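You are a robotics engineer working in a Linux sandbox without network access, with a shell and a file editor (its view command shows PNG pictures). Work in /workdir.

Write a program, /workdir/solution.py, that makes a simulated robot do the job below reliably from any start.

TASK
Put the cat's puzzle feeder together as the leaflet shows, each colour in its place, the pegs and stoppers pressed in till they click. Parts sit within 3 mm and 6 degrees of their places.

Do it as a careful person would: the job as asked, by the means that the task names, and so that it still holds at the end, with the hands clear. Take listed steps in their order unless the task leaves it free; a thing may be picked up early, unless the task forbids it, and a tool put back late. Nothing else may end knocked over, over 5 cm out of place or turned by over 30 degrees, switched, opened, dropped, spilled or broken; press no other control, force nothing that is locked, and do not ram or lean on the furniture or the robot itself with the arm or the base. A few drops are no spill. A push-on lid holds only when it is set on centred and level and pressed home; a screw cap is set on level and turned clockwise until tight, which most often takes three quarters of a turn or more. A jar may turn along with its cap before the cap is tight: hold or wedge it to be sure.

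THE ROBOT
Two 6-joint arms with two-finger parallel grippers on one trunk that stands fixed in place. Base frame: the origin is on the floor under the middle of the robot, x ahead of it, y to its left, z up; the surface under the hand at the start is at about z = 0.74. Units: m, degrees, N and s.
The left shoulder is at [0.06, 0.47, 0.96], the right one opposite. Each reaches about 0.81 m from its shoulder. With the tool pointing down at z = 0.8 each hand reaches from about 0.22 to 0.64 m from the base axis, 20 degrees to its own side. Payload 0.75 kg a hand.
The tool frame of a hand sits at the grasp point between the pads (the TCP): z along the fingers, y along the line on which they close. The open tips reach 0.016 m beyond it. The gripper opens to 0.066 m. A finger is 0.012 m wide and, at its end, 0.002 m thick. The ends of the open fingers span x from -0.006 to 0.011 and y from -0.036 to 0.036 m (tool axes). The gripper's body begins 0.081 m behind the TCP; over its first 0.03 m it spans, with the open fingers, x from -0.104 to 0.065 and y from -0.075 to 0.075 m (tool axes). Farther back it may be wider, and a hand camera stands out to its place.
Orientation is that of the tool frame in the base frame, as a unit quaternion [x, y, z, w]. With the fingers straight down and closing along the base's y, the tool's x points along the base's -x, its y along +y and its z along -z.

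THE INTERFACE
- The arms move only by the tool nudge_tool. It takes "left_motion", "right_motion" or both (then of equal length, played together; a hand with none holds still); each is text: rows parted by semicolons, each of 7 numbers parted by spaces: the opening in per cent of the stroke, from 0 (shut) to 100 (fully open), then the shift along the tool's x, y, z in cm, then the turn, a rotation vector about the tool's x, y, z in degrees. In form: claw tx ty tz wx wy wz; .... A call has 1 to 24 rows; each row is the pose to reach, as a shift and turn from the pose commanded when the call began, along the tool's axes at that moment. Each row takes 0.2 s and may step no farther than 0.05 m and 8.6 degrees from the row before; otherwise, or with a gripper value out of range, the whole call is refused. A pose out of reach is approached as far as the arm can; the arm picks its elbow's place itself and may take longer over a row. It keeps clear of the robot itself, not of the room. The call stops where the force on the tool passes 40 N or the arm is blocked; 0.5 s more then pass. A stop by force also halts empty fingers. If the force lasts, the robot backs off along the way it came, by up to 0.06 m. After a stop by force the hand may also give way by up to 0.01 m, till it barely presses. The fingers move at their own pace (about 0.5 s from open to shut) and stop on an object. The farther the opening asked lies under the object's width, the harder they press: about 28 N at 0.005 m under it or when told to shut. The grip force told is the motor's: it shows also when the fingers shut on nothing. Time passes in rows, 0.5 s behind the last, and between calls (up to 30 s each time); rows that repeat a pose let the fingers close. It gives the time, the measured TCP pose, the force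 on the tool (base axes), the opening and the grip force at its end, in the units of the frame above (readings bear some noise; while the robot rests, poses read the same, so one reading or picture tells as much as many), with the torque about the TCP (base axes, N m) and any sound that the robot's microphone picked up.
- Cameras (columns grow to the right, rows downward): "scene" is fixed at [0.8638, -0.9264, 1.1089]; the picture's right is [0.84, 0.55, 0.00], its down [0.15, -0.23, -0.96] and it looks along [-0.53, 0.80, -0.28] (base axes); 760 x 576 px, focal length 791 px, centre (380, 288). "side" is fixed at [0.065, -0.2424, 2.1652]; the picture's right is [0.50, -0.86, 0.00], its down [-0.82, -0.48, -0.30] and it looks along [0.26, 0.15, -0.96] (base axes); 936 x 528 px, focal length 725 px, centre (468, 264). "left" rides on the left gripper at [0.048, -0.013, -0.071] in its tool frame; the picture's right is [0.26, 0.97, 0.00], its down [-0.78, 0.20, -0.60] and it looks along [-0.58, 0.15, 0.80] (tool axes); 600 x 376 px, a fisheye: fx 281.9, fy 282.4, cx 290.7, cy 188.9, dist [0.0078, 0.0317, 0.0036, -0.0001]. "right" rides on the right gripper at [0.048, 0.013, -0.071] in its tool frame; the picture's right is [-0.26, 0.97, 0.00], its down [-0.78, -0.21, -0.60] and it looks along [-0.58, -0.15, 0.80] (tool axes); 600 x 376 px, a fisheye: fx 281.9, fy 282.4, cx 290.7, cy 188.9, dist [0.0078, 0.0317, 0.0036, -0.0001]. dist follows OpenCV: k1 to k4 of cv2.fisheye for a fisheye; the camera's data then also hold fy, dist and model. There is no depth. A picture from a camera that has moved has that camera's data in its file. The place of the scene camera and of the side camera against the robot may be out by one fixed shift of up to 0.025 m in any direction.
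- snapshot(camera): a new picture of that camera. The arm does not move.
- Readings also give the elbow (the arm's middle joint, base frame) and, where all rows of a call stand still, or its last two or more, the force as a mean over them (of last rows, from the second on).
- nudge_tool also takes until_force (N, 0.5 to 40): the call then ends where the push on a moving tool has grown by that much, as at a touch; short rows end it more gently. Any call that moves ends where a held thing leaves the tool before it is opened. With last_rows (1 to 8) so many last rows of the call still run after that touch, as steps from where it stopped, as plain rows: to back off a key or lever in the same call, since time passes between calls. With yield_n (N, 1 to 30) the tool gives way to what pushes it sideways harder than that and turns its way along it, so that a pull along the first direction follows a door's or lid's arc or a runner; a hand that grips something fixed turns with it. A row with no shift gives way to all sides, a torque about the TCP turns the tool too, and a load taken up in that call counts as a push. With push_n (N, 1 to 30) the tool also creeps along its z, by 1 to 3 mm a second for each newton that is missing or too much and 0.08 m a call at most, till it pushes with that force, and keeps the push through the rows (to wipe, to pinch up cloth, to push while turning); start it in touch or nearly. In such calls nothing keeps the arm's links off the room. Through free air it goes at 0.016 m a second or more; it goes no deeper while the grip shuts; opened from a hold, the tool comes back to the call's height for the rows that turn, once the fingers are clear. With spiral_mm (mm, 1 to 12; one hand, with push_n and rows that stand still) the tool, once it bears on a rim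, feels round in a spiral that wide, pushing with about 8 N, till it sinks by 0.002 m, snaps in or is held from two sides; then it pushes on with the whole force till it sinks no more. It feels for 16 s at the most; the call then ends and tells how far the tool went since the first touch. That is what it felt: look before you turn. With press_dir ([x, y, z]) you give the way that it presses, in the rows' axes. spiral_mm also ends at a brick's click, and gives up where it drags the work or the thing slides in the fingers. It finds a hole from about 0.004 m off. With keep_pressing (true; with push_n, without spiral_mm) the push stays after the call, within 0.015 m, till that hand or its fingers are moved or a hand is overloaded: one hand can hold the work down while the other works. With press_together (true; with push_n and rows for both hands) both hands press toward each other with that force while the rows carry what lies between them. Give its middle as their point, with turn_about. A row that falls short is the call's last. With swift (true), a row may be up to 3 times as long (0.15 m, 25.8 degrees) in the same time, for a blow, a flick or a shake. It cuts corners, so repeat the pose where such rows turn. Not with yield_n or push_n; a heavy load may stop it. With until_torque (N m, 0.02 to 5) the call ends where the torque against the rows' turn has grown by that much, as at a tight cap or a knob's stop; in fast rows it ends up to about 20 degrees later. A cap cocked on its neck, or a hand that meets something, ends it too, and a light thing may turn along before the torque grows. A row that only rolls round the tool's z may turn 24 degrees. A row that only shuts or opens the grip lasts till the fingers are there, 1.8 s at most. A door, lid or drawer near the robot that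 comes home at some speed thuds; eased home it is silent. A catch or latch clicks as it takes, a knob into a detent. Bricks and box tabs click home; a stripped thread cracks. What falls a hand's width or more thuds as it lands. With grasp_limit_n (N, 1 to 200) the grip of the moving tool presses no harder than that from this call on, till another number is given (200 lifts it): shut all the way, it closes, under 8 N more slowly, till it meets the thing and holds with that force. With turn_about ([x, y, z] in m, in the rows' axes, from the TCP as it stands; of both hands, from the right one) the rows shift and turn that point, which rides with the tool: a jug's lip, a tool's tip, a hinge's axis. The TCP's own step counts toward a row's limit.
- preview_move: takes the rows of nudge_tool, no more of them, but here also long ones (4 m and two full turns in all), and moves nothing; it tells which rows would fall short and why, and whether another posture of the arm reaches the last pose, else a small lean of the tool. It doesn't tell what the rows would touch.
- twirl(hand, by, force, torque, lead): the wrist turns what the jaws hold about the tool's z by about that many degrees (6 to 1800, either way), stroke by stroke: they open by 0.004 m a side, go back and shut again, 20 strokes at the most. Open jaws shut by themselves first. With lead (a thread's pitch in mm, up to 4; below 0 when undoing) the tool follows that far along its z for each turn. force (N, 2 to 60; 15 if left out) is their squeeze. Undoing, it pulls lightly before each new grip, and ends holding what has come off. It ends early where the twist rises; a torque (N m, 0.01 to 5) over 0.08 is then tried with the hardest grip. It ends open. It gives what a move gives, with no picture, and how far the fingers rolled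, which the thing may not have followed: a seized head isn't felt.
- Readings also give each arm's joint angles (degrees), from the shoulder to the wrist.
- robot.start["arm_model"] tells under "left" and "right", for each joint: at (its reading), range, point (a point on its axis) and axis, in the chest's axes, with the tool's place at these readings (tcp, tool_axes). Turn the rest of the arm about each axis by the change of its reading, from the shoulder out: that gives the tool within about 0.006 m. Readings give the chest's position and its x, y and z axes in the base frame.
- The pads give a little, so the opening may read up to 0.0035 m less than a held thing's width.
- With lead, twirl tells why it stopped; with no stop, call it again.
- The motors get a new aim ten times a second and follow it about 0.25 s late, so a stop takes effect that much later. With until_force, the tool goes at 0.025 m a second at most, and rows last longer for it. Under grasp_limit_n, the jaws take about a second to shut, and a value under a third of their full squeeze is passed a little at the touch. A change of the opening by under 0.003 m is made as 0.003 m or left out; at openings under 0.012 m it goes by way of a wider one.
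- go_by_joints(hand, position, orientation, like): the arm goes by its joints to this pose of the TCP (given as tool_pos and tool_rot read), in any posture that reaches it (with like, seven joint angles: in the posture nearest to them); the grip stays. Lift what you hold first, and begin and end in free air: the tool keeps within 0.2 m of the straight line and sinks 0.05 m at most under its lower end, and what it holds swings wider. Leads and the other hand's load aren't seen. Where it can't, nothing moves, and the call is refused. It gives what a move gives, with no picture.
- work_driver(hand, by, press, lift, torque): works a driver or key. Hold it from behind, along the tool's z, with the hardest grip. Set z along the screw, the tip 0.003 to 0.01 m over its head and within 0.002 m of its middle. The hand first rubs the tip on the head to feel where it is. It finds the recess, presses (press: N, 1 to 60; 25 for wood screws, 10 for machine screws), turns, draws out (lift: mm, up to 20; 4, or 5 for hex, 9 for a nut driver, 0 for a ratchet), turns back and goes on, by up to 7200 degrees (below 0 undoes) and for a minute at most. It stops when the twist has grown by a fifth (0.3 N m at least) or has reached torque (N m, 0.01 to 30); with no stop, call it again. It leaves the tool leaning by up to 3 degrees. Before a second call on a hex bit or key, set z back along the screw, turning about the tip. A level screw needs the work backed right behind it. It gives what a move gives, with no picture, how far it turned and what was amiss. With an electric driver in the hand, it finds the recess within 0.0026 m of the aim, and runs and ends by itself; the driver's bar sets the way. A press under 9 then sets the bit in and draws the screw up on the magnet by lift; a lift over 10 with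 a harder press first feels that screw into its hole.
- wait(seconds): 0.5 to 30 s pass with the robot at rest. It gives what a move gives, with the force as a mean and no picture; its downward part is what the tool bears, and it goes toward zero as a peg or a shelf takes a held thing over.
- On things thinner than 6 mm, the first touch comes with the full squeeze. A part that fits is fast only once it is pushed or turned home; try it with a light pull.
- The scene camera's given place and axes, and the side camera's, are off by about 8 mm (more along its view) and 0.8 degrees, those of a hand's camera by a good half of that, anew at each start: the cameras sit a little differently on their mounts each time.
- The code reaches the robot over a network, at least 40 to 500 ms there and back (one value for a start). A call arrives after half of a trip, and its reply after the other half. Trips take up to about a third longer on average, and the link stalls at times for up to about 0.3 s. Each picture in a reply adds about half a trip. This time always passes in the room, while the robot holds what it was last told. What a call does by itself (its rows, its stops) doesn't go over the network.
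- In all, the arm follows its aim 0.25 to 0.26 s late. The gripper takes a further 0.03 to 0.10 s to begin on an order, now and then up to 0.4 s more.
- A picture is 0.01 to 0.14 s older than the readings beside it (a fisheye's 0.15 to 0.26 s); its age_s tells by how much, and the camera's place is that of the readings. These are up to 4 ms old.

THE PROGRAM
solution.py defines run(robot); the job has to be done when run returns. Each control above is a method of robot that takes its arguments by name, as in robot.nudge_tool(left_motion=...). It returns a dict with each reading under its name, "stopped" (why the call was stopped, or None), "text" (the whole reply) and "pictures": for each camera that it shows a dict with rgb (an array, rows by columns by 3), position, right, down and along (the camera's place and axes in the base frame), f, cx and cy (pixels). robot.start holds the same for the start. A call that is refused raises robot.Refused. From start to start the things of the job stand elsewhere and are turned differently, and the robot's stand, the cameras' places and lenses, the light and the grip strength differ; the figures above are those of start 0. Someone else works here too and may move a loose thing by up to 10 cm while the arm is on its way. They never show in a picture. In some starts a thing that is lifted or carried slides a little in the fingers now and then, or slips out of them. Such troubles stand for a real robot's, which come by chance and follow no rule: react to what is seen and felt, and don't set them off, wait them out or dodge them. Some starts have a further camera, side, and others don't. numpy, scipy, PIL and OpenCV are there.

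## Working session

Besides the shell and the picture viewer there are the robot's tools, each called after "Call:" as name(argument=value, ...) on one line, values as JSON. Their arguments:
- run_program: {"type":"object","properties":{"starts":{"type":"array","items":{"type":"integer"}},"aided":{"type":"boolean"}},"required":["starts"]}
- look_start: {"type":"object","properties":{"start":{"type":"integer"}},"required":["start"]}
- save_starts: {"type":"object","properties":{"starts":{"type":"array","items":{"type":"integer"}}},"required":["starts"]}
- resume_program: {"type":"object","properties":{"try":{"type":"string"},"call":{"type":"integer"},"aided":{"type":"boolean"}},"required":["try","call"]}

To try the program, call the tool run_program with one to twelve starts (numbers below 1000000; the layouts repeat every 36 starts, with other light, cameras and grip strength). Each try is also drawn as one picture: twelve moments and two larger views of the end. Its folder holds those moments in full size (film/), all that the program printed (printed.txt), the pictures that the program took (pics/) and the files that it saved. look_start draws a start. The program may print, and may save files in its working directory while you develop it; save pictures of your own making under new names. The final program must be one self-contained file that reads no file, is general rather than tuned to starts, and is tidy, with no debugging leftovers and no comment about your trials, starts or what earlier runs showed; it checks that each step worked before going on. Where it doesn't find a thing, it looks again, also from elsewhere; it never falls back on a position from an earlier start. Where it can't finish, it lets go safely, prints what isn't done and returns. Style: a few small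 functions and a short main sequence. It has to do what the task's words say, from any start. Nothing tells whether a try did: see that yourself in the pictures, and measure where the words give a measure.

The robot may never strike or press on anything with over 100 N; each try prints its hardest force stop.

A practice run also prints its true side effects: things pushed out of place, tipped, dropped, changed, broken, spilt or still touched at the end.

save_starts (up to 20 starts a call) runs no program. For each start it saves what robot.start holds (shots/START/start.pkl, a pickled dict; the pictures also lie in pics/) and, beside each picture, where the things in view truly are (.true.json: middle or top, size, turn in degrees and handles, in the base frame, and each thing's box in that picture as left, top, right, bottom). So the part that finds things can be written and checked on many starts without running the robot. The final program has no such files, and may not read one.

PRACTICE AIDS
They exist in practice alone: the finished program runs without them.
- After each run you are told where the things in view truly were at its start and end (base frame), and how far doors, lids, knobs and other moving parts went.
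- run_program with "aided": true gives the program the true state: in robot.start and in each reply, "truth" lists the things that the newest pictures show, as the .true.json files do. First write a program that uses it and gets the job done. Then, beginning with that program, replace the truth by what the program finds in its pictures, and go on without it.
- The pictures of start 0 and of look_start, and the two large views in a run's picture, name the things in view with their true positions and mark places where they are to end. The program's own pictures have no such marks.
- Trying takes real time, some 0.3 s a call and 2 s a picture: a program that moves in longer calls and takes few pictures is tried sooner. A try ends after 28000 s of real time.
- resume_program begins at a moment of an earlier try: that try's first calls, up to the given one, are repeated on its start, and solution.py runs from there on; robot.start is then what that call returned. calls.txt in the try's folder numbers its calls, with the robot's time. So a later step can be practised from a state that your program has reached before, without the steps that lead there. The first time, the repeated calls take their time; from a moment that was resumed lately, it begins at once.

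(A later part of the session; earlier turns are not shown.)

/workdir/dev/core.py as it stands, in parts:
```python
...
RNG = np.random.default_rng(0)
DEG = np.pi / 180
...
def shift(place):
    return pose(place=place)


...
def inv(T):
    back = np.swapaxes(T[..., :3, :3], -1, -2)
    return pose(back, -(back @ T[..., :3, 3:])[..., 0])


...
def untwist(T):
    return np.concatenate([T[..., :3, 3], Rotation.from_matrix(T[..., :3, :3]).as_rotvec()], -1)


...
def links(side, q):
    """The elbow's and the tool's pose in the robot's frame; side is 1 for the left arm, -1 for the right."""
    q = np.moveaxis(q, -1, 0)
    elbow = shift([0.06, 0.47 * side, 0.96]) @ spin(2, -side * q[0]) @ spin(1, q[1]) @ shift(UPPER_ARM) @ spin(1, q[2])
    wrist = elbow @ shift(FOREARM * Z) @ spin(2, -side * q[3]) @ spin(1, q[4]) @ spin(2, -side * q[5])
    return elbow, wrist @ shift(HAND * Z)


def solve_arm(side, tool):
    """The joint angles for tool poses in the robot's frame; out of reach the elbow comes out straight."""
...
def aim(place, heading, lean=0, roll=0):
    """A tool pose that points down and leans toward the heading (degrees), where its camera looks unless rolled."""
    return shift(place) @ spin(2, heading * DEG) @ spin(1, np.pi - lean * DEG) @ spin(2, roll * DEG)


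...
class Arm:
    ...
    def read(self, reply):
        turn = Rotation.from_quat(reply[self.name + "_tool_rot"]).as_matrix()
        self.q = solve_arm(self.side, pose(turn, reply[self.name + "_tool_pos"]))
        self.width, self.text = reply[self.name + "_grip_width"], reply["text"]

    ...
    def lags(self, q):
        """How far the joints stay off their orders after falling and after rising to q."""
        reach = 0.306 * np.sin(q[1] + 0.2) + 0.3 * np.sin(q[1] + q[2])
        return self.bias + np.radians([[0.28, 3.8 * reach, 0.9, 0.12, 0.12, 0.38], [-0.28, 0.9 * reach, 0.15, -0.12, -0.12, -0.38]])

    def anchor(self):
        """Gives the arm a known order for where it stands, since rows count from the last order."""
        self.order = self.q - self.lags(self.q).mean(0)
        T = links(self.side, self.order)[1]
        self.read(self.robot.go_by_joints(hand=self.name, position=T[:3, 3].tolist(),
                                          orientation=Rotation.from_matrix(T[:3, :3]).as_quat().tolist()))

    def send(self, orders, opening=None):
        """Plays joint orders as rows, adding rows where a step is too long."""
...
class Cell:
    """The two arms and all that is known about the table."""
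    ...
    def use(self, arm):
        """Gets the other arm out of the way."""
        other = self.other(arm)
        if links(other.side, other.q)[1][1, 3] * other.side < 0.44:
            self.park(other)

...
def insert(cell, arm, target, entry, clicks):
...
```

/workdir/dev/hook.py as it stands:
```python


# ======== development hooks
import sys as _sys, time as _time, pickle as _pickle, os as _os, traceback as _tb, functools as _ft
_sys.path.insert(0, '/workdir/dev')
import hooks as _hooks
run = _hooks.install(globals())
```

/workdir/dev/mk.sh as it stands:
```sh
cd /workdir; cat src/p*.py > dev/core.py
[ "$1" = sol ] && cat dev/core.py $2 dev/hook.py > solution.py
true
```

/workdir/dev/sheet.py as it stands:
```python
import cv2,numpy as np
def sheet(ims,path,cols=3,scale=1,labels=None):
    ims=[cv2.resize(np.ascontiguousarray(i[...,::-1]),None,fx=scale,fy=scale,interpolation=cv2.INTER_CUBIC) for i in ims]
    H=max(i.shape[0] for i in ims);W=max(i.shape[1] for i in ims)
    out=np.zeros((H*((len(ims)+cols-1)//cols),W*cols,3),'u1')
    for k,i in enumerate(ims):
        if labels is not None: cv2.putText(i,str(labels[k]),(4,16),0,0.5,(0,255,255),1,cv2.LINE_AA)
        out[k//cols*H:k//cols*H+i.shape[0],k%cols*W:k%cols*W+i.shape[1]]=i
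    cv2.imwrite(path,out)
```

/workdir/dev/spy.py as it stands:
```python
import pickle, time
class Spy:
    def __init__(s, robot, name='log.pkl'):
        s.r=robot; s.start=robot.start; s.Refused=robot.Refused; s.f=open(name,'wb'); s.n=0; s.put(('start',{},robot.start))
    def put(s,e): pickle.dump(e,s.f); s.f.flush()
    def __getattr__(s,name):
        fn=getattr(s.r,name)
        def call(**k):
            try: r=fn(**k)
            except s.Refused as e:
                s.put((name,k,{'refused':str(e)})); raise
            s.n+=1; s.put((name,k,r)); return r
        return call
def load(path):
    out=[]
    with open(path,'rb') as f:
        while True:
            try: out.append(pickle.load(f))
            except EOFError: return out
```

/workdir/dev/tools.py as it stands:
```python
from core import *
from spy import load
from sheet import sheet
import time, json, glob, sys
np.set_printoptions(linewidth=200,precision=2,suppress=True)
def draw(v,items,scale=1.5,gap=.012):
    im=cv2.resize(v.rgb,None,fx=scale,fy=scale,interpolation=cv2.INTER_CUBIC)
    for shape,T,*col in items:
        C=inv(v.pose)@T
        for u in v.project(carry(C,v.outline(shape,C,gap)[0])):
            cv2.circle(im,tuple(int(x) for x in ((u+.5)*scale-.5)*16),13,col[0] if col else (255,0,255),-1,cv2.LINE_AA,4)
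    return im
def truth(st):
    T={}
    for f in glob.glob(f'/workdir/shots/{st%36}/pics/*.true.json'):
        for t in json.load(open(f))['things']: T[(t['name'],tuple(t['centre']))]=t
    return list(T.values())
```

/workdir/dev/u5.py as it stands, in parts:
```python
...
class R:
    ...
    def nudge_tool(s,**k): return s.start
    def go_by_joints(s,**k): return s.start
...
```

View /workdir/pics/a.png

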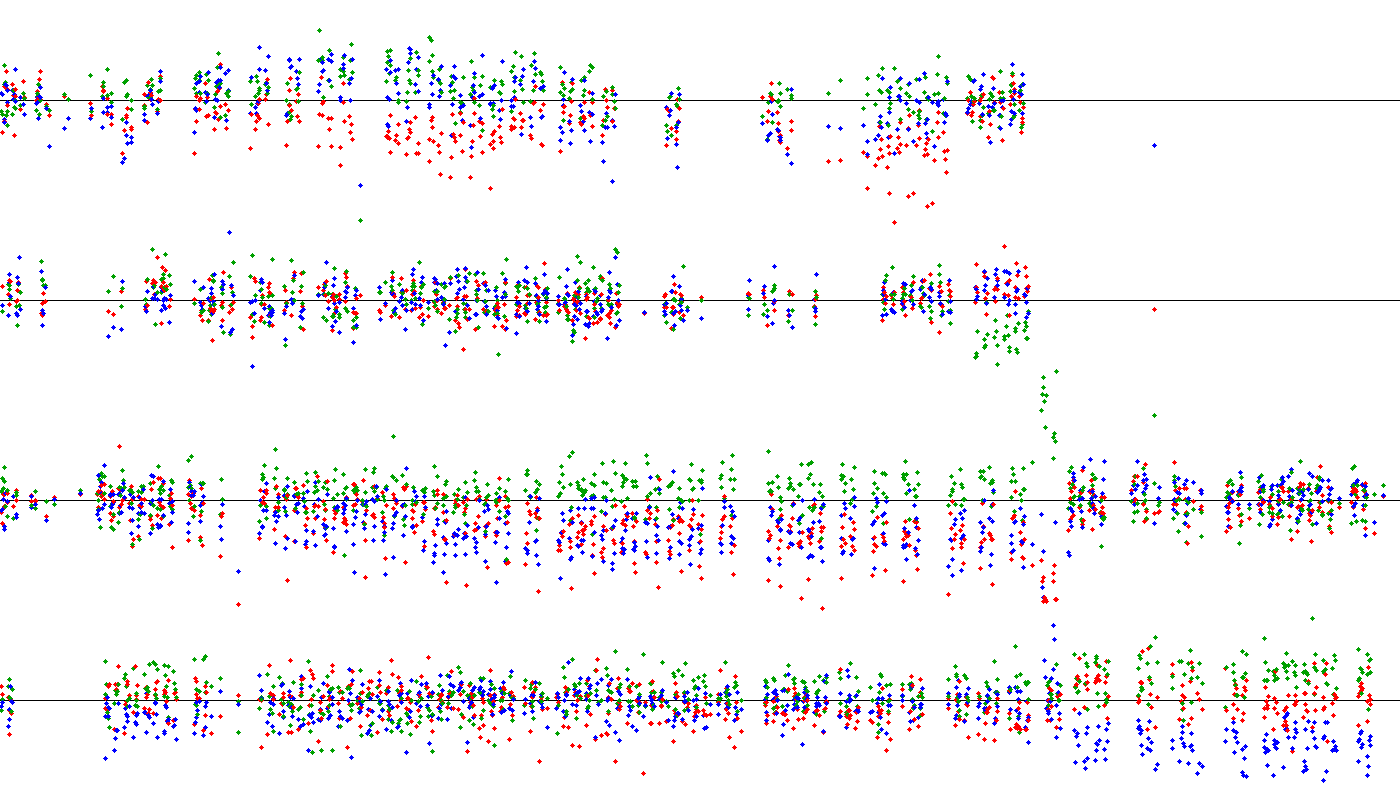

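```bash
cd /workdir; cat > dev/probe9.py <<'E'


def run(robot):
    cell=Cell(robot); E=open('exp.txt','w'); np.set_printoptions(linewidth=200,precision=2,suppress=True)
    a=cell.arms[0]; a.anchor(); q0=solve_arm(-1,aim((.42,-.25,.98),30,15)); d=np.array([1,.7,1,1,-1,1])*DEG
    def go(o):
        T=links(-1,o)[1]; a.order=o; a.read(robot.go_by_joints(hand='right',position=T[:3,3].tolist(),orientation=Rotation.from_matrix(T[:3,:3]).as_quat().tolist()))
    def until(o):
        row=untwist(inv(links(-1,a.order)[1])@links(-1,o)[1])*np.repeat([100,1/DEG],3); a.order=o
        a.read(robot.nudge_tool(right_motion=' '.join('%.4f'%v for v in (100,*row)),until_force=39))
    ways={'nudge':lambda o:a.send([o,o]),'joints':go,'until':until,'long':lambda o:a.send(list(np.linspace(a.order,o,9)[1:])+[o])}
    for name,steps in (('nudge',(.6,.2,.06,.02,0)),('joints',(.6,.1,0)),('until',(.3,)),('long',(.3,))):
        go(q0-4*d); go(q0)
        for s in steps:
            for k in range(10 if s else 4):
                ways[name](a.order+s*d)
                print(name,s,(links(-1,a.q)[1]-links(-1,a.order)[1])[:3,3]*1e3,np.degrees(a.q-a.order),file=E,flush=True)
E
sh dev/mk.sh sol dev/probe9.py
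```

```text
(no output)
```

Call:
run_program(starts=[72])

```text
start 72: the program ran to its end; ended at 118 s after 97 calls; force stops 0; side effects: none; picture: runs/010_start72/film.png
truly, at the start (base frame, m): puzzle feeder base middle [0.445, -0.056, 0.763], turned -89.0 degrees; wavy fence middle [0.365, -0.302, 0.771], turned -89.0 degrees; wavy fence middle [0.365, -0.348, 0.771], turned -89.0 degrees; wavy fence middle [0.366, -0.394, 0.771], turned -89.0 degrees; treat well middle [0.472, 0.359, 0.767], turned -180.0 degrees; treat well middle [0.293, 0.17, 0.767], turned -148.0 degrees; treat well middle [0.298, 0.313, 0.767], turned -101.0 degrees; knob cover middle [0.568, 0.159, 0.766], turned 62.0 degrees; knob cover middle [0.388, 0.236, 0.766], turned 161.0 degrees; knob cover middle [0.591, 0.343, 0.761], turned -99.0 degrees; forked post middle [0.464, 0.309, 0.794], turned -89.0 degrees; forked post middle [0.465, 0.249, 0.794], turned -89.0 degrees; treat drum middle [0.574, 0.247, 0.771], turned 170.0 degrees; tall peg middle [0.484, -0.464, 0.761], turned -92.0 degrees; short peg middle [0.367, -0.573, 0.749], turned 75.0 degrees; tall peg middle [0.293, -0.287, 0.761], turned 58.0 degrees
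truly, at the end (base frame, m): puzzle feeder base middle [0.445, -0.056, 0.763], turned -89.0 degrees; wavy fence middle [0.365, -0.302, 0.771], turned -89.0 degrees; wavy fence middle [0.365, -0.348, 0.771], turned -89.0 degrees; wavy fence middle [0.366, -0.394, 0.771], turned -89.0 degrees; treat well middle [0.472, 0.359, 0.767], turned -180.0 degrees; treat well middle [0.293, 0.17, 0.767], turned -148.0 degrees; treat well middle [0.298, 0.313, 0.767], turned -101.0 degrees; knob cover middle [0.568, 0.159, 0.766], turned 62.0 degrees; knob cover middle [0.388, 0.236, 0.766], turned 161.0 degrees; knob cover middle [0.591, 0.343, 0.761], turned -99.0 degrees; forked post middle [0.464, 0.309, 0.794], turned -89.0 degrees; forked post middle [0.465, 0.249, 0.794], turned -89.0 degrees; treat drum middle [0.574, 0.247, 0.771], turned 170.0 degrees; tall peg middle [0.484, -0.464, 0.761], turned -92.0 degrees; short peg middle [0.367, -0.573, 0.749], turned 75.0 degrees; tall peg middle [0.293, -0.287, 0.761], turned 58.0 degrees
 | calls 97 troubles 0 real 129 cpu 1
```

```bash
cd /workdir; cat runs/010_start72/exp.txt | sed -E 's/ +/ /g' | awk '{k=$1" "$2; if(k!=p) printf "\n%s: ",k; p=k; $1="";$2=""; sub(/\] \[.*/,"]"); printf "%s",$0}'; echo; cut -d' ' -f2- runs/010_start72/calls.txt | sed -n '60,64p'
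```

```text
nudge 0.6:   [ 0.42 -3.37 -3.79]  [ 0.08 -3.21 -4.12]  [ 0.35 -3.62 -2.89]  [ 0.65 -3.1 -2.9 ]  [ 0.56 -2.34 -3.46]  [ 1.48 -3.34 -2.96]  [ 0.3 -2.4 -3.1]  [ 0.22 -2.92 -2.69]  [-0.36 -3.2 -2.83]  [-0.25 -2.73 -2.31]
nudge 0.2:   [-1.19 -3.91 -4.12]  [ 0.18 -3.97 -2.83]  [-0.25 -3.61 -3.24]  [-0.17 -2.74 -2.66]  [-0.67 -2.25 -3.39]  [ 0.13 -2.84 -2.52]  [ 0.04 -1.52 -2.96]  [ 0.26 -2.38 -3.2 ]  [-0.01 -1.73 -3.15]  [ 0.82 -3.25 -3.3 ]
nudge 0.06:   [-1.06 -2.66 -4.55]  [-0.63 -2.96 -4.19]  [ 0.09 -3.26 -4.04]  [ 0.41 -3.06 -4.49]  [ 1.04 -2.86 -4.14]  [ 0.36 -2.56 -3.89]  [ 0.69 -2.85 -3.54]  [ 1.02 -2.95 -3.29]  [ 0.64 -1.94 -3.34]  [ 0.37 -2.13 -3.99]
nudge 0.02:   [ 0.35 -2.22 -4.01]  [ 0.33 -2.42 -4.03]  [ 0.1 -2.82 -4.54]  [ 0.08 -3.01 -4.56]  [ 0.15 -3.21 -4.58]  [ 0.13 -3.31 -4.5 ]  [-0.39 -2.9 -4.31]  [-0.32 -3. -4.33]  [-0.14 -2.89 -6.25]  [ 0.04 -2.89 -6.07]
nudge 0:   [ 0.04 -2.89 -6.17]  [ 0.04 -2.79 -6.17]  [ 0.04 -2.69 -6.17]  [ 0.04 -2.59 -6.27]
joints 0.6:   [ 0.82 -2.57 -2.99]  [ 0.88 -2.71 -3.22]  [ 0.75 -2.82 -2.39]  [ 0.45 -2.6 -2.7 ]  [ 0.26 -2.44 -2.96]  [ 0.98 -2.24 -2.76]  [ 0.4 -1.8 -2.4]  [ 0.52 -2.52 -2.69]  [ 0.84 -2.3 -2.53]  [ 1.05 -3.03 -2.51]
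joints 0.1:   [ 1.58 -3.22 -2.66]  [ 0.81 -3.11 -2.72]  [ 1.14 -2.49 -2.27]  [ 0.58 -3.17 -3.03]  [-0.09 -3.54 -4.08]  [ 0.75 -3.31 -3.34]  [ 0.89 -2.88 -2.5 ]  [ 1.03 -2.34 -2.26]  [ 1.18 -2.6 -2.12]  [ 1.53 -2.95 -2.19]
joints 0:   [ 1.33 -3.05 -2.39]  [ 1.23 -3.05 -2.59]  [ 1.13 -3.05 -2.99]  [ 0.93 -3.15 -3.19]
until 0.3:   [ 0.65 -2.75 -2.84]  [ 1.12 -2.97 -2.69]  [ 1.04 -2.25 -2.55]  [ 0.28 -2.41 -2.22]  [ 0.75 -2.73 -2.8 ]  [ 0.95 -3.02 -3.09]  [ 0.09 -2.27 -3.59]  [ 1.25 -2.5 -2.2 ]  [ 1.04 -2.88 -1.13]  [ 0.06 -3.14 -2.26]
long 0.3:   [ 0.15 -3.35 -5.34]  [ 0.82 -2.37 -3.49]  [ 0.54 -2.75 -3.95]  [ 0.58 -2.91 -4.22]  [-0.45 -1.63 -3.2 ]  [ 0.15 -2.72 -3.69]  [ 0.79 -3.07 -3.39]  [-0.25 -3.1 -4.2 ]  [-0.26 -2.98 -3.13]  [-0.14 -3.84 -2.66]
66.3 s go_by_joints
67.2 s go_by_joints
68.2 s go_by_joints
69.1 s go_by_joints
70.0 s go_by_joints
```

```bash
cd /workdir
cat > dev/probe9.py <<'E'


def run(robot):
    import pickle
    cell=Cell(robot); D=[]
    for a,(x,y,hd,ln) in zip(cell.arms+cell.arms,((.5,-.1,50,40),(.5,.08,-40,-10),(.38,-.25,30,10),(.42,.2,-60,60))):
        a.anchor(); cell.use(a)
        def go(o):
            T=links(a.side,o)[1]; q0,o0=a.q,a.order; a.order=o
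            like=np.degrees(np.insert(o,2,0)).tolist()
            r=robot.go_by_joints(hand=a.name,position=T[:3,3].tolist(),orientation=Rotation.from_matrix(T[:3,:3]).as_quat().tolist(),like=like); a.read(r)
            D.append(dict(s=a.side,q0=q0,o0=o0,o=o,q=a.q,want=want,t=r['time_s'],F=r[a.name+'_contact_force']))
        T0=aim((x,y,.9),hd,ln); want=solve_arm(a.side,shift(.02*Z)@T0); go(want)
        for rep in range(8):
            side=RNG.normal(size=3)*[.001,.001,0]
            for h in (.012,.008,.005,.003,.003,-.002):
                want=solve_arm(a.side,shift(side+h*Z)@T0); way=want-a.q
                lag=np.where(abs(way)<.03*DEG,a.q-a.order,np.where(way>0,*a.lags(want)[::-1])); q0=a.q
                go(want-lag)
                a.bias+=.5*np.clip(a.q-want,-.5*DEG,.5*DEG)*[way<-.03*DEG,way>.03*DEG]
    pickle.dump(D,open('D.pkl','wb'))
E
sh dev/mk.sh sol dev/probe9.py
```

```text
(no output)
```

Call:
run_program(starts=[72])

```text
start 72: the program ran to its end; ended at 1 s after 1 calls; force stops 0; side effects: none; picture: runs/011_start72/film.png
truly, at the start (base frame, m): puzzle feeder base middle [0.445, -0.056, 0.763], turned -89.0 degrees; wavy fence middle [0.365, -0.302, 0.771], turned -89.0 degrees; wavy fence middle [0.365, -0.348, 0.771], turned -89.0 degrees; wavy fence middle [0.366, -0.394, 0.771], turned -89.0 degrees; treat well middle [0.472, 0.359, 0.767], turned -180.0 degrees; treat well middle [0.293, 0.17, 0.767], turned -148.0 degrees; treat well middle [0.298, 0.313, 0.767], turned -101.0 degrees; knob cover middle [0.568, 0.159, 0.766], turned 62.0 degrees; knob cover middle [0.388, 0.236, 0.766], turned 161.0 degrees; knob cover middle [0.591, 0.343, 0.761], turned -99.0 degrees; forked post middle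 [0.464, 0.309, 0.794], turned -89.0 degrees; forked post middle [0.465, 0.249, 0.794], turned -89.0 degrees; treat drum middle [0.574, 0.247, 0.771], turned 170.0 degrees; tall peg middle [0.484, -0.464, 0.761], turned -92.0 degrees; short peg middle [0.367, -0.573, 0.749], turned 75.0 degrees; tall peg middle [0.293, -0.287, 0.761], turned 58.0 degrees
truly, at the end (base frame, m): puzzle feeder base middle [0.445, -0.056, 0.763], turned -89.0 degrees; wavy fence middle [0.365, -0.302, 0.771], turned -89.0 degrees; wavy fence middle [0.365, -0.348, 0.771], turned -89.0 degrees; wavy fence middle [0.366, -0.394, 0.771], turned -89.0 degrees; treat well middle [0.472, 0.359, 0.767], turned -180.0 degrees; treat well middle [0.293, 0.17, 0.767], turned -148.0 degrees; treat well middle [0.298, 0.313, 0.767], turned -101.0 degrees; knob cover middle [0.568, 0.159, 0.766], turned 62.0 degrees; knob cover middle [0.388, 0.236, 0.766], turned 161.0 degrees; knob cover middle [0.591, 0.343, 0.761], turned -99.0 degrees; forked post middle [0.464, 0.309, 0.794], turned -89.0 degrees; forked post middle [0.465, 0.249, 0.794], turned -89.0 degrees; treat drum middle [0.574, 0.247, 0.771], turned 170.0 degrees; tall peg middle [0.484, -0.464, 0.761], turned -92.0 degrees; short peg middle [0.367, -0.573, 0.749], turned 75.0 degrees; tall peg middle [0.293, -0.287, 0.761], turned 58.0 degrees
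CRASH  end) + [end], opening)
    ~~~~~~~~~~^^^^^^^^^^^^^^^^^^^^^^^^^^^^^^^^^^^^^^^^^^^^^^
  File "solution.py", line 578, in follow
    orders, lag, here = [], self.q - self.order, self.q
                            ~~~~~~~^~~~~~~~~~~~
TypeError: unsupported operand type(s) for -: 'float' and 'NoneType'

 | calls 1 troubles 0 real 1 cpu 1
```

```bash
cd /workdir/dev; cat > w4.py <<'E'
from tools import *
import pickle
D=pickle.load(open(sys.argv[1],'rb'))
M=np.array([(links(d['s'],d['q'])[1]-links(d['s'],d['want'])[1])[:3,3]*1e3 for d in D]).reshape(4,49,3)[:,1:].reshape(4,8,6,3)
for k in range(4): print(k,'rms lateral by step',np.sqrt((M[k,1:,:,:2]**2).sum(-1).mean(0)),'z',np.sqrt((M[k,1:,:,2]**2).mean(0)))
for d in D[13:26]+D[62:75]: print('way',(d['want']-d['q0'])/DEG,'dq',(d['q']-d['q0'])/DEG,'lag',(d['q']-d['o'])/DEG)
E
python w4.py ../runs/011_start72/D.pkl
```

```text
Traceback (most recent call last):
  File "/workdir/dev/w4.py", line 3, in <module>
    D=pickle.load(open(sys.argv[1],'rb'))
                  ~~~~^^^^^^^^^^^^^^^^^^
FileNotFoundError: [Errno 2] No such file or directory: '../runs/011_start72/D.pkl'
```

```bash
cd /workdir; sed -i 's/cell=Cell(robot); D=\[\]/cell=Cell(robot); D=[]; [a.anchor() for a in cell.arms]/' dev/probe9.py; sh dev/mk.sh sol dev/probe9.py
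```

```text
(no output)
```

Call:
run_program(starts=[72])

```text
start 72: the program ran to its end; ended at 222 s after 206 calls; force stops 0; side effects: none; picture: runs/012_start72/film.png
truly, at the start (base frame, m): puzzle feeder base middle [0.445, -0.056, 0.763], turned -89.0 degrees; wavy fence middle [0.365, -0.302, 0.771], turned -89.0 degrees; wavy fence middle [0.365, -0.348, 0.771], turned -89.0 degrees; wavy fence middle [0.366, -0.394, 0.771], turned -89.0 degrees; treat well middle [0.472, 0.359, 0.767], turned -180.0 degrees; treat well middle [0.293, 0.17, 0.767], turned -148.0 degrees; treat well middle [0.298, 0.313, 0.767], turned -101.0 degrees; knob cover middle [0.568, 0.159, 0.766], turned 62.0 degrees; knob cover middle [0.388, 0.236, 0.766], turned 161.0 degrees; knob cover middle [0.591, 0.343, 0.761], turned -99.0 degrees; forked post middle [0.464, 0.309, 0.794], turned -89.0 degrees; forked post middle [0.465, 0.249, 0.794], turned -89.0 degrees; treat drum middle [0.574, 0.247, 0.771], turned 170.0 degrees; tall peg middle [0.484, -0.464, 0.761], turned -92.0 degrees; short peg middle [0.367, -0.573, 0.749], turned 75.0 degrees; tall peg middle [0.293, -0.287, 0.761], turned 58.0 degrees
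truly, at the end (base frame, m): puzzle feeder base middle [0.445, -0.056, 0.763], turned -89.0 degrees; wavy fence middle [0.365, -0.302, 0.771], turned -89.0 degrees; wavy fence middle [0.365, -0.348, 0.771], turned -89.0 degrees; wavy fence middle [0.366, -0.394, 0.771], turned -89.0 degrees; treat well middle [0.472, 0.359, 0.767], turned -180.0 degrees; treat well middle [0.293, 0.17, 0.767], turned -148.0 degrees; treat well middle [0.298, 0.313, 0.767], turned -101.0 degrees; knob cover middle [0.568, 0.159, 0.766], turned 62.0 degrees; knob cover middle [0.388, 0.236, 0.766], turned 161.0 degrees; knob cover middle [0.591, 0.343, 0.761], turned -99.0 degrees; forked post middle [0.464, 0.309, 0.794], turned -89.0 degrees; forked post middle [0.465, 0.249, 0.794], turned -89.0 degrees; treat drum middle [0.574, 0.247, 0.771], turned 170.0 degrees; tall peg middle [0.484, -0.464, 0.761], turned -92.0 degrees; short peg middle [0.367, -0.573, 0.749], turned 75.0 degrees; tall peg middle [0.293, -0.287, 0.761], turned 58.0 degrees
 | calls 206 troubles 0 real 271 cpu 2
```

```bash
cd /workdir/dev; python w4.py ../runs/012_start72/D.pkl | sed -E 's/ +/ /g'
```

```text
0 rms lateral by step [0.68 1.06 0.65 0.73 0.81 0.68] z [1.08 1.1 0.84 0.4 1.1 0.69]
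1 rms lateral by step [12.12 13.5 13.97 14.49 15.11 15.81] z [29.06 22.59 24.73 24.56 26.81 27.63]
2 rms lateral by step [0.34 0.27 0.71 0.48 0.44 0.46] z [0.39 0.32 0.25 0.27 0.65 0.36]
3 rms lateral by step [45.01 20.95 8.35 39.37 36.76 19.6 ] z [52.67 41.19 8.41 30.12 40.8 36.17]
way [ 0.02 -0.93 -1.48 -1.7 2.49 2.02] dq [-0. -0.92 -1.26 -0.91 2.42 1.38] lag [-0.23 1.86 1.25 0.85 -0.08 -1.14]
way [ 0.03 0.35 0.05 -0.31 -0.51 0.12] dq [ 0.04 0.22 0.21 -0.64 -0.85 0.69] lag [-0.22 0.35 0.32 -0.01 -0.05 -0.18]
way [-0.01 0.4 0.03 0.69 -0.09 -0.98] dq [ 0. 0.51 -0.07 0.36 0.24 -0.56] lag [-0.2 0.52 0.15 -0.77 0.45 1.04]
way [-0.02 0.07 0.22 0.59 -0.61 -0.7 ] dq [ 0.02 0.09 0.01 0.47 -0.19 -0.55] lag [-0.16 0.48 -0.02 -0.72 0.71 0.97]
way [-0.04 -0.02 0.22 0.12 -0.42 -0.15] dq [-0.06 0. 0.38 1.41 -0.75 -1.72] lag [ 0.24 0.5 0.25 0.63 0.18 -0.67]
way [ 0.02 0.44 0.13 -0.63 -0.38 0.86] dq [-0.02 0.3 0.29 -0.39 -0.65 0.67] lag [ 0.21 0.33 0.33 0.38 0.07 -0.68]
way [ 0.07 -1.63 -0.18 -1.79 1.93 1.89] dq [-0.02 -1.55 -0.34 -1.85 2.21 2.2 ] lag [-0.32 1.93 0.98 0.2 0.24 -0.28]
way [ 0.1 0.28 0.42 0.55 -0.86 -0.85] dq [ 0.01 0.31 0.24 0.99 -0.75 -1.65] lag [-0.36 0.43 0.07 0.02 0.32 -0.14]
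way [ 0.08 0.25 0.36 -0.05 -0.54 0.38] dq [ 0.06 0.32 0.06 -0.57 -0.11 1.06] lag [-0.34 0.48 -0.14 -0.28 0.69 0.24]
way [ 0.02 0.12 0.43 0.78 -0.72 -0.96] dq [ 0.15 0.13 0.32 0.24 -0.54 -0.28] lag [-0.22 0.46 -0.1 -0.74 0.65 1.08]
way [-0.12 -0.01 0.11 0.54 -0.17 -0.68] dq [-0.11 0.04 0.22 1.44 -0.19 -1.53] lag [ 0.26 0.52 0.07 0.45 0.54 -0.2 ]
way [-0.01 0.41 0.18 -0.21 -0.69 0.11] dq [ 0.01 0.42 0.12 -0.36 -0.79 0.22] lag [ 0.28 0.47 -0.04 -0.17 0.46 -0.07]
way [ 0.1 -1.4 -0.64 -1.79 2. 2.06] dq [ 0.31 -1.4 -0.74 -3. 2.02 3.42] lag [-0.12 1.88 0.95 -1.3 0.12 1.23]
way [-0.05 -0.09 -5.87 -0.03 3.35 -0.14] dq [ 0.01 -2.76 -2.71 -0.16 2.92 -0.15] lag [ 0.34 -0.43 6.56 0.09 -2.92 0.22]
way [-0.06 3.02 -3.16 0.13 0.08 0.02] dq [ 0. 1.42 2.17 0.04 -1.62 0.07] lag [ 0.37 -3.4 8.98 -0.15 -4.41 0.28]
way [-0.06 1.86 -5.33 0.08 1.44 -0.06] dq [-0.03 0.22 -0.03 0.09 -0.22 -0.15] lag [ 0.37 -3.7 9.2 -0.1 -4.62 0.14]
way [-0.03 1.82 -5.3 -0.01 1.49 0.09] dq [-0. 0.43 -0.04 -0.05 0.11 -0.02] lag [ 0.38 -3.69 9.41 -0.14 -4.58 -0.5 ]
way [-0.03 1.39 -5.26 0.04 1.38 0.11] dq [-0.13 0.28 1.34 0.21 -0.82 0.24] lag [ 0.28 -3.66 11. 0.06 -5.65 -0.32]
way [ 0.1 1.55 -6.6 -0.17 1.75 -0.13] dq [ 0.05 1.28 -2.84 -0.1 1.6 0.04] lag [-0.42 -3.07 8.41 0.23 -3.85 0.36]
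way [-0.07 -0.93 -3.76 -0.09 1.36 -0.29] dq [-0.07 -6.3 3.64 -0.32 -0.82 -0.4 ] lag [ 0.37 -3.38 12.3 -0.04 -5.96 0.17]
way [-0. 5.72 -7.4 0.23 1.83 0.1 ] dq [-0.05 3.47 -0.5 0.33 -0.26 0.07] lag [ 0.33 -5.19 12.05 0.08 -6.11 -0.42]
way [ 0.04 2.51 -6.9 -0.11 1.82 0.03] dq [ 0.06 1.73 -2. 0.01 1.4 0.39] lag [-0.37 -3.97 10.3 0.19 -4.7 -0.04]
way [-0.02 0.95 -4.9 -0.12 0.25 -0.36] dq [ 0.02 0.01 0.3 -0.32 -0.33 -0.43] lag [-0.33 -4.38 10.85 -0.07 -5.07 0.15]
way [-0.04 0.94 -5.2 0.2 0.58 0.07] dq [ 0.02 0.69 -0.92 -0.04 0.49 -0.14] lag [ 0.43 -3.94 10.18 -0.21 -4.84 -0.43]
way [-0.06 0.69 -4.28 0.24 -0.34 0.21] dq [-0.05 -0.59 2.98 0.18 -6.78 0.51] lag [ 0.41 -5.08 13.41 -0.15 -6.57 -0.03]
way [ 0.09 0.03 -7.26 0.08 7.67 -0.19] dq [ 0.2 -0.09 -0.3 0.02 5.71 -0.09] lag [-0.27 -4.18 13.36 -0.18 -6.75 0.28]
```

```bash
cd /workdir/dev; cat > w5.py <<'E'
from tools import *
import pickle
D=pickle.load(open('../runs/012_start72/D.pkl','rb')); L=[(k,r) for m,k,r in load('../runs/012_start72/log.pkl') if m=='go_by_joints' and 'like' in k]
for i in list(range(13,26))+list(range(112,122)):
    d=D[i]; k,r=L[i]; ja=np.array(r[k['hand']+'_joint angles'])[[0,1,3,4,5,6]]
    print('do',(d['o']-d['o0'])/DEG,'jalag',ja-d['o']/DEG,'ja-q',ja-d['q']/DEG)
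print(D[13]['q']/DEG,D[112]['q']/DEG)
for i in (49,50,51,60,147,148,150): print(D[i]['F'],L[i][1]['left_tool_pos'],L[i][1]['right_tool_pos'],L[i][1]['stopped'],L[i][1]['text'].split('\n')[-1][:100])
E
python w5.py | sed -E 's/ +/ /g'
```

```text
do [ 0.02 -2.33 -2.3 -2.37 2.64 3.26] jalag [-0.23 1.93 1.18 0.68 -0.06 -1.14] ja-q [-0. 0.07 -0.07 -0.17 0.02 -0. ]
do [ 0.03 1.73 1.13 0.23 -0.88 -0.27] jalag [-0.26 0.4 0.15 -0.05 0.02 -0.07] ja-q [-0.04 0.05 -0.17 -0.04 0.07 0.11]
do [-0.01 0.34 0.11 1.12 -0.26 -1.77] jalag [-0.25 0.56 0.04 -0.67 0.48 0.9 ] ja-q [-0.04 0.04 -0.1 0.1 0.03 -0.13]
do [-0.02 0.13 0.17 0.42 -0.45 -0.49] jalag [-0.13 0.53 -0.03 -0.59 0.73 0.79] ja-q [ 0.03 0.04 -0.01 0.13 0.02 -0.18]
do [-0.46 -0.02 0.11 0.06 -0.21 -0.07] jalag [ 0.23 0.65 0.16 0.65 0.24 -0.83] ja-q [-0.01 0.14 -0.09 0.02 0.07 -0.16]
do [ 0.02 0.47 0.21 -0.15 -0.54 0.68] jalag [ 0.21 0.47 0.15 0.3 0.19 -0.62] ja-q [ 0.01 0.14 -0.18 -0.08 0.12 0.06]
do [ 0.51 -3.15 -0.99 -1.67 2.04 1.8 ] jalag [-0.29 2.02 0.83 0.07 0.35 -0.12] ja-q [ 0.03 0.1 -0.15 -0.13 0.11 0.16]
do [ 0.05 1.81 1.15 1.17 -0.83 -1.78] jalag [-0.34 0.52 0.08 -0.1 0.17 -0.14] ja-q [ 0.02 0.09 0.01 -0.12 -0.14 0.01]
do [ 0.04 0.26 0.28 -0.26 -0.49 0.67] jalag [-0.38 0.56 -0.19 -0.13 0.66 0.09] ja-q [-0.04 0.07 -0.05 0.15 -0.03 -0.15]
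do [ 0.02 0.15 0.27 0.69 -0.5 -1.12] jalag [-0.21 0.51 -0.17 -0.93 0.66 1.21] ja-q [ 0.01 0.04 -0.07 -0.19 0.01 0.13]
do [-0.59 -0.01 0.05 0.25 -0.09 -0.25] jalag [ 0.28 0.62 -0.12 0.12 0.55 0.06] ja-q [ 0.02 0.1 -0.19 -0.33 0.01 0.27]
do [-0.01 0.48 0.24 0.26 -0.7 0.09] jalag [ 0.29 0.54 -0.16 -0.23 0.55 -0.03] ja-q [ 0.01 0.08 -0.11 -0.06 0.09 0.04]
do [ 0.71 -2.82 -1.74 -1.86 2.36 2.12] jalag [-0.22 1.96 0.79 -1.07 0.19 0.95] ja-q [-0.09 0.08 -0.17 0.23 0.07 -0.27]
do [-0.63 1.54 1.31 0.17 -0.77 -0.52] jalag [ 0.44 0.36 -0.21 -0.1 0.43 0.05] ja-q [ 0.03 0.1 -0.24 0.01 0.26 -0.12]
do [-0.02 0.29 0.3 0.02 -0.6 0.52] jalag [ 0.26 0.37 -0.11 0.08 0.23 -0.37] ja-q [ 0.02 0.06 -0.17 0.07 0.16 0.02]
do [ 0.63 0.17 0.18 -0.09 -0.35 0.06] jalag [-0.16 0.3 0.01 -0.03 0.28 -0.03] ja-q [ 0.07 -0. 0. 0.02 0. -0.07]
do [-0. -0.02 0.02 0.04 -0.09 -0.53] jalag [-0.16 0.53 -0.01 -0.17 0.27 0.49] ja-q [-0.02 0.13 -0.13 0.07 0.05 -0.14]
do [-0.55 0.5 0.4 0.09 -0.94 -0.2 ] jalag [ 0.39 0.42 -0.21 -0.05 0.41 0.19] ja-q [ 0.02 0.09 -0.12 -0.01 0.08 0.03]
do [-0.42 -2.31 -2.41 0.09 2.79 -0.39] jalag [ 0.42 1.44 0.99 -0.04 0.02 0.18] ja-q [ 0.03 0.05 -0.14 0.03 0.16 -0.01]
do [-0.02 1.44 1.44 -0.08 -0.96 0.46] jalag [ 0.34 0.39 -0.14 -0.16 0.28 -0.18] ja-q [ 0. 0.13 -0.15 -0.03 0.05 -0.03]
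do [ 0.61 0.31 0.26 0.04 -0.54 0.01] jalag [-0.27 0.38 -0.1 -0.01 0.22 -0.09] ja-q [-0.01 0.06 -0.06 0.07 0.06 -0.15]
do [ 0.02 0.18 0.2 -0. -0.33 -0.38] jalag [-0.29 0.2 -0. -0. 0.25 0.29] ja-q [-0.03 0.07 -0.19 0.07 0.19 -0.03]
do [ 0. 0.09 -1.11 -0.01 0.25 -0.04] jalag [-0.29 0.41 0.91 0.11 0.2 0.23] ja-q [-0.04 0.09 -0.09 0.01 0.04 -0.09]
[ 37.2 25.83 91.97 20.87 24.38 -28.9 ] [ 35.17 6.1 113.24 -1.21 50.74 5.72]
[-6.3, 4.4, 0.9] [0.473, 0.1066, 0.9008] [0.2993, -0.4804, 1.0355] None chest axes: [[1.0, 0.0, 0.0], [0.0, 1.0, 0.0], [0.0, 0.0, 1.0]]
[-2.4, 3.7, 2.2] [0.4748, 0.1031, 0.9028] [0.2992, -0.4804, 1.0355] None chest axes: [[1.0, 0.0, 0.0], [0.0, 1.0, 0.0], [0.0, 0.0, 1.0]]
[-0.9, 1.7, 2.5] [0.4753, 0.1025, 0.8994] [0.2991, -0.4804, 1.0354] None chest axes: [[1.0, 0.0, 0.0], [0.0, 1.0, 0.0], [0.0, 0.0, 1.0]]
[8.3, -6.6, -3.9] [0.4723, 0.1035, 0.8746] [0.2985, -0.4806, 1.0353] None chest axes: [[1.0, 0.0, 0.0], [0.0, 1.0, 0.0], [0.0, 0.0, 1.0]]
[2.6, 0.3, 4.3] [0.4205, 0.202, 0.9173] [0.3005, -0.4814, 1.0311] None chest axes: [[1.0, 0.0, 0.0], [0.0, 1.0, 0.0], [0.0, 0.0, 1.0]]
[1.5, 0.1, 4.3] [0.3957, 0.1823, 0.8611] [0.3003, -0.4815, 1.0311] None chest axes: [[1.0, 0.0, 0.0], [0.0, 1.0, 0.0], [0.0, 0.0, 1.0]]
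[6.8, -2.2, -2.3] [0.4221, 0.2004, 0.9022] [0.3001, -0.4815, 1.0309] None chest axes: [[1.0, 0.0, 0.0], [0.0, 1.0, 0.0], [0.0, 0.0, 1.0]]
```

View /workdir/runs/012_start72/film.png

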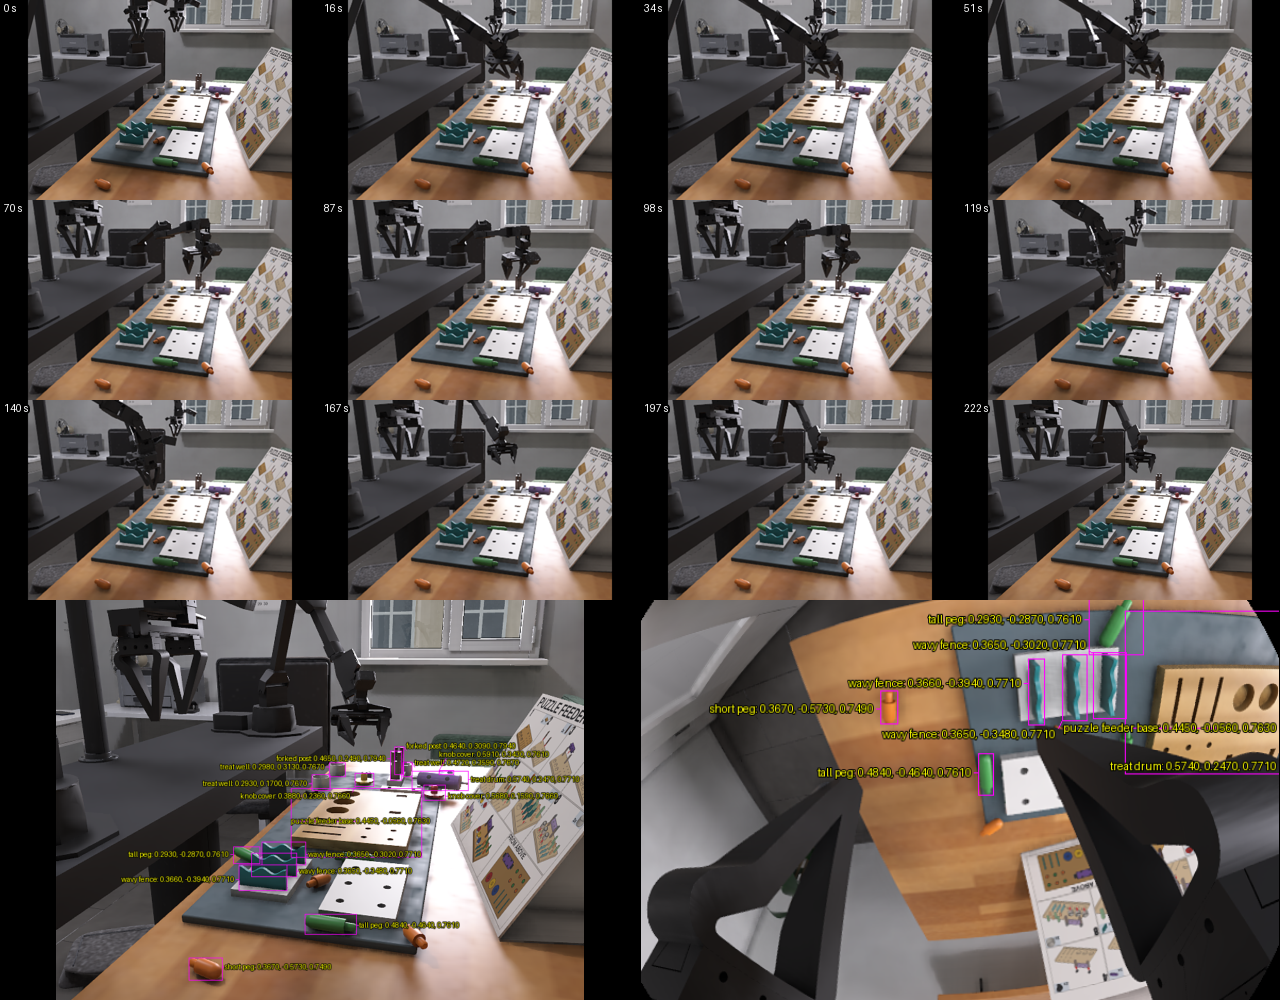

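```bash
cd /workdir/dev; cat > w5.py <<'E'
from tools import *
import pickle
np.set_printoptions(precision=1)
D=pickle.load(open('../runs/012_start72/D.pkl','rb')); L=[(k,r) for m,k,r in load('../runs/012_start72/log.pkl') if m=='go_by_joints' and 'like' in k]
for i in list(range(49,58))+list(range(147,156)):
    d=D[i]; k,r=L[i]
    print(np.array(k['position'])*1e3,(np.array(r['left_tool_pos'])-k['position'])*1e3,'o',d['o']/DEG,'q',d['q']/DEG,'dt %.1f'%(d['t']-D[i-1]['t']))
print(L[50][1]['text'][-400:])
E
python w5.py | sed -E 's/ +/ /g'
```

```text
[473.8 103.2 911.2] [ -0.8 3.4 -10.4] o [ 41.5 64.6 11.3 0.3 114.1 1.6] q [ 41.3 62.6 17.4 0.2 111.3 1.3] dt 7.4
[475.1 99. 913.2] [ -0.3 4.1 -10.4] o [ 41.7 64.7 10.4 0.3 113.5 1.9] q [ 41.4 64.3 13.5 0.4 112.5 1.4] dt 1.0
[475.6 99. 908.5] [-0.3 3.5 -9.1] o [ 41.7 65.3 10.2 0.1 113.4 1.9] q [ 41.4 65.7 11.3 0.3 113.3 1.5] dt 1.0
[477.5 97.5 906.1] [ -1. 3.9 -10.3] o [ 41.7 65.5 10.2 0.1 112.7 1.9] q [ 41.4 65.6 12.3 0.3 112.2 1.8] dt 0.9
[476.8 98.1 902.9] [ 0.8 2.3 -7.5] o [ 41.7 65.9 10.2 0.1 112.9 1.1] q [ 41.4 64.3 15. 0.3 110.4 1.3] dt 1.0
[476.4 98.6 901.7] [ 1.1 2.3 -7.5] o [ 41.7 66.1 9.9 0.1 113.1 1.9] q [ 41.4 63.9 15.9 0.3 110. 1.4] dt 0.9
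[476.7 98.2 896.1] [ -1.5 4.4 -18.3] o [ 41.7 66.8 9.7 0.1 112.9 1.9] q [ 41.4 64.7 17.7 0.2 109.1 1.8] dt 1.0
[472.5 98.9 907.7] [ 0.2 4.6 -10.5] o [ 41.8 65.8 9.4 0.4 114.4 1.3] q [ 41.5 64. 15.3 0.4 111.9 1.5] dt 0.9
[473. 99.1 903. ] [ 0.1 3.7 -8.8] o [ 41.9 66.4 9.2 0.1 114.3 1.9] q [ 41.5 64.6 14.7 0.4 111.9 1.5] dt 0.9
[420. 200. 920.] [ 0.5 2. -2.7] o [ 23.7 8.5 130.9 111.9 33.5 -135.8] q [ 23.5 8.7 131. 111.5 33.3 -135.2] dt 6.9
[395.2 179.1 865.2] [ 0.5 3.2 -4.1] o [ 24.1 19.8 130.9 114.3 44.8 -138.5] q [ 24. 20. 131.1 114.3 44.1 -138.5] dt 1.2
[424.1 200.9 913. ] [ -4.6 -1.6 -12.2] o [ 23.3 10.3 131. 115.2 34.8 -139.8] q [ 23.6 11.7 131.1 114.5 34.8 -139. ] dt 1.1
[421.3 196.7 911.5] [ 0.8 3.7 -9.3] o [ 24. 10.5 131.1 116.3 34.9 -141. ] q [ 23.6 11.6 131.1 116. 34.6 -140.8] dt 1.0
[406.6 175.8 936.7] [ 1.4 3.2 -9.9] o [ 24.1 10.7 131.2 116.8 45.4 -141.6] q [ 23.9 11.6 131.3 116.6 44.5 -141.4] dt 1.1
[423.6 201. 910.6] [-3.2 -2.2 -7.2] o [ 23.4 10.6 131.3 116.4 35.1 -140.9] q [ 23.7 11.6 131.4 116.7 35.3 -141.5] dt 1.1
[408.8 208.7 825.8] [-1.9 -0.9 -2.3] o [ 23.4 22. 131.4 118. 35.1 -143.1] q [ 23.7 22.1 131.4 117.8 34.8 -142.8] dt 1.2
[417.9 197.1 918.9] [ 0.6 3.1 -10.6] o [ 24.2 8.8 131.4 114.3 34.1 -138.2] q [ 23.9 10.1 131.5 114.5 34. -138.7] dt 1.2
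[394.5 180.6 864. ] [ 1.1 3.3 -3.4] o [ 24.3 19.7 131.5 115.8 44.6 -140.3] q [ 23.8 20. 131.5 115.1 44.3 -139.8] dt 1.2
os: [0.2992, -0.4804, 1.0355]
right_tool_rot: [0.003, 1.0, -0.004, 0.008]
right_contact_force: [5.6, -0.1, 1.9]
right_wrist_torque: [0.09, -0.1, 0.12]
right_grip_width: 0.066
right_grasp_force: 0.1
right_joint angles: [-2.1, -23.0, 0.0, 117.6, -0.5, 84.6, -1.8]
right_elbow: [-0.003, -0.4678, 1.2591]
chest position: [-0.0, 0.0, 0.9599]
chest axes: [[1.0, 0.0, 0.0], [0.0, 1.0, 0.0], [0.0, 0.0, 1.0]]
```

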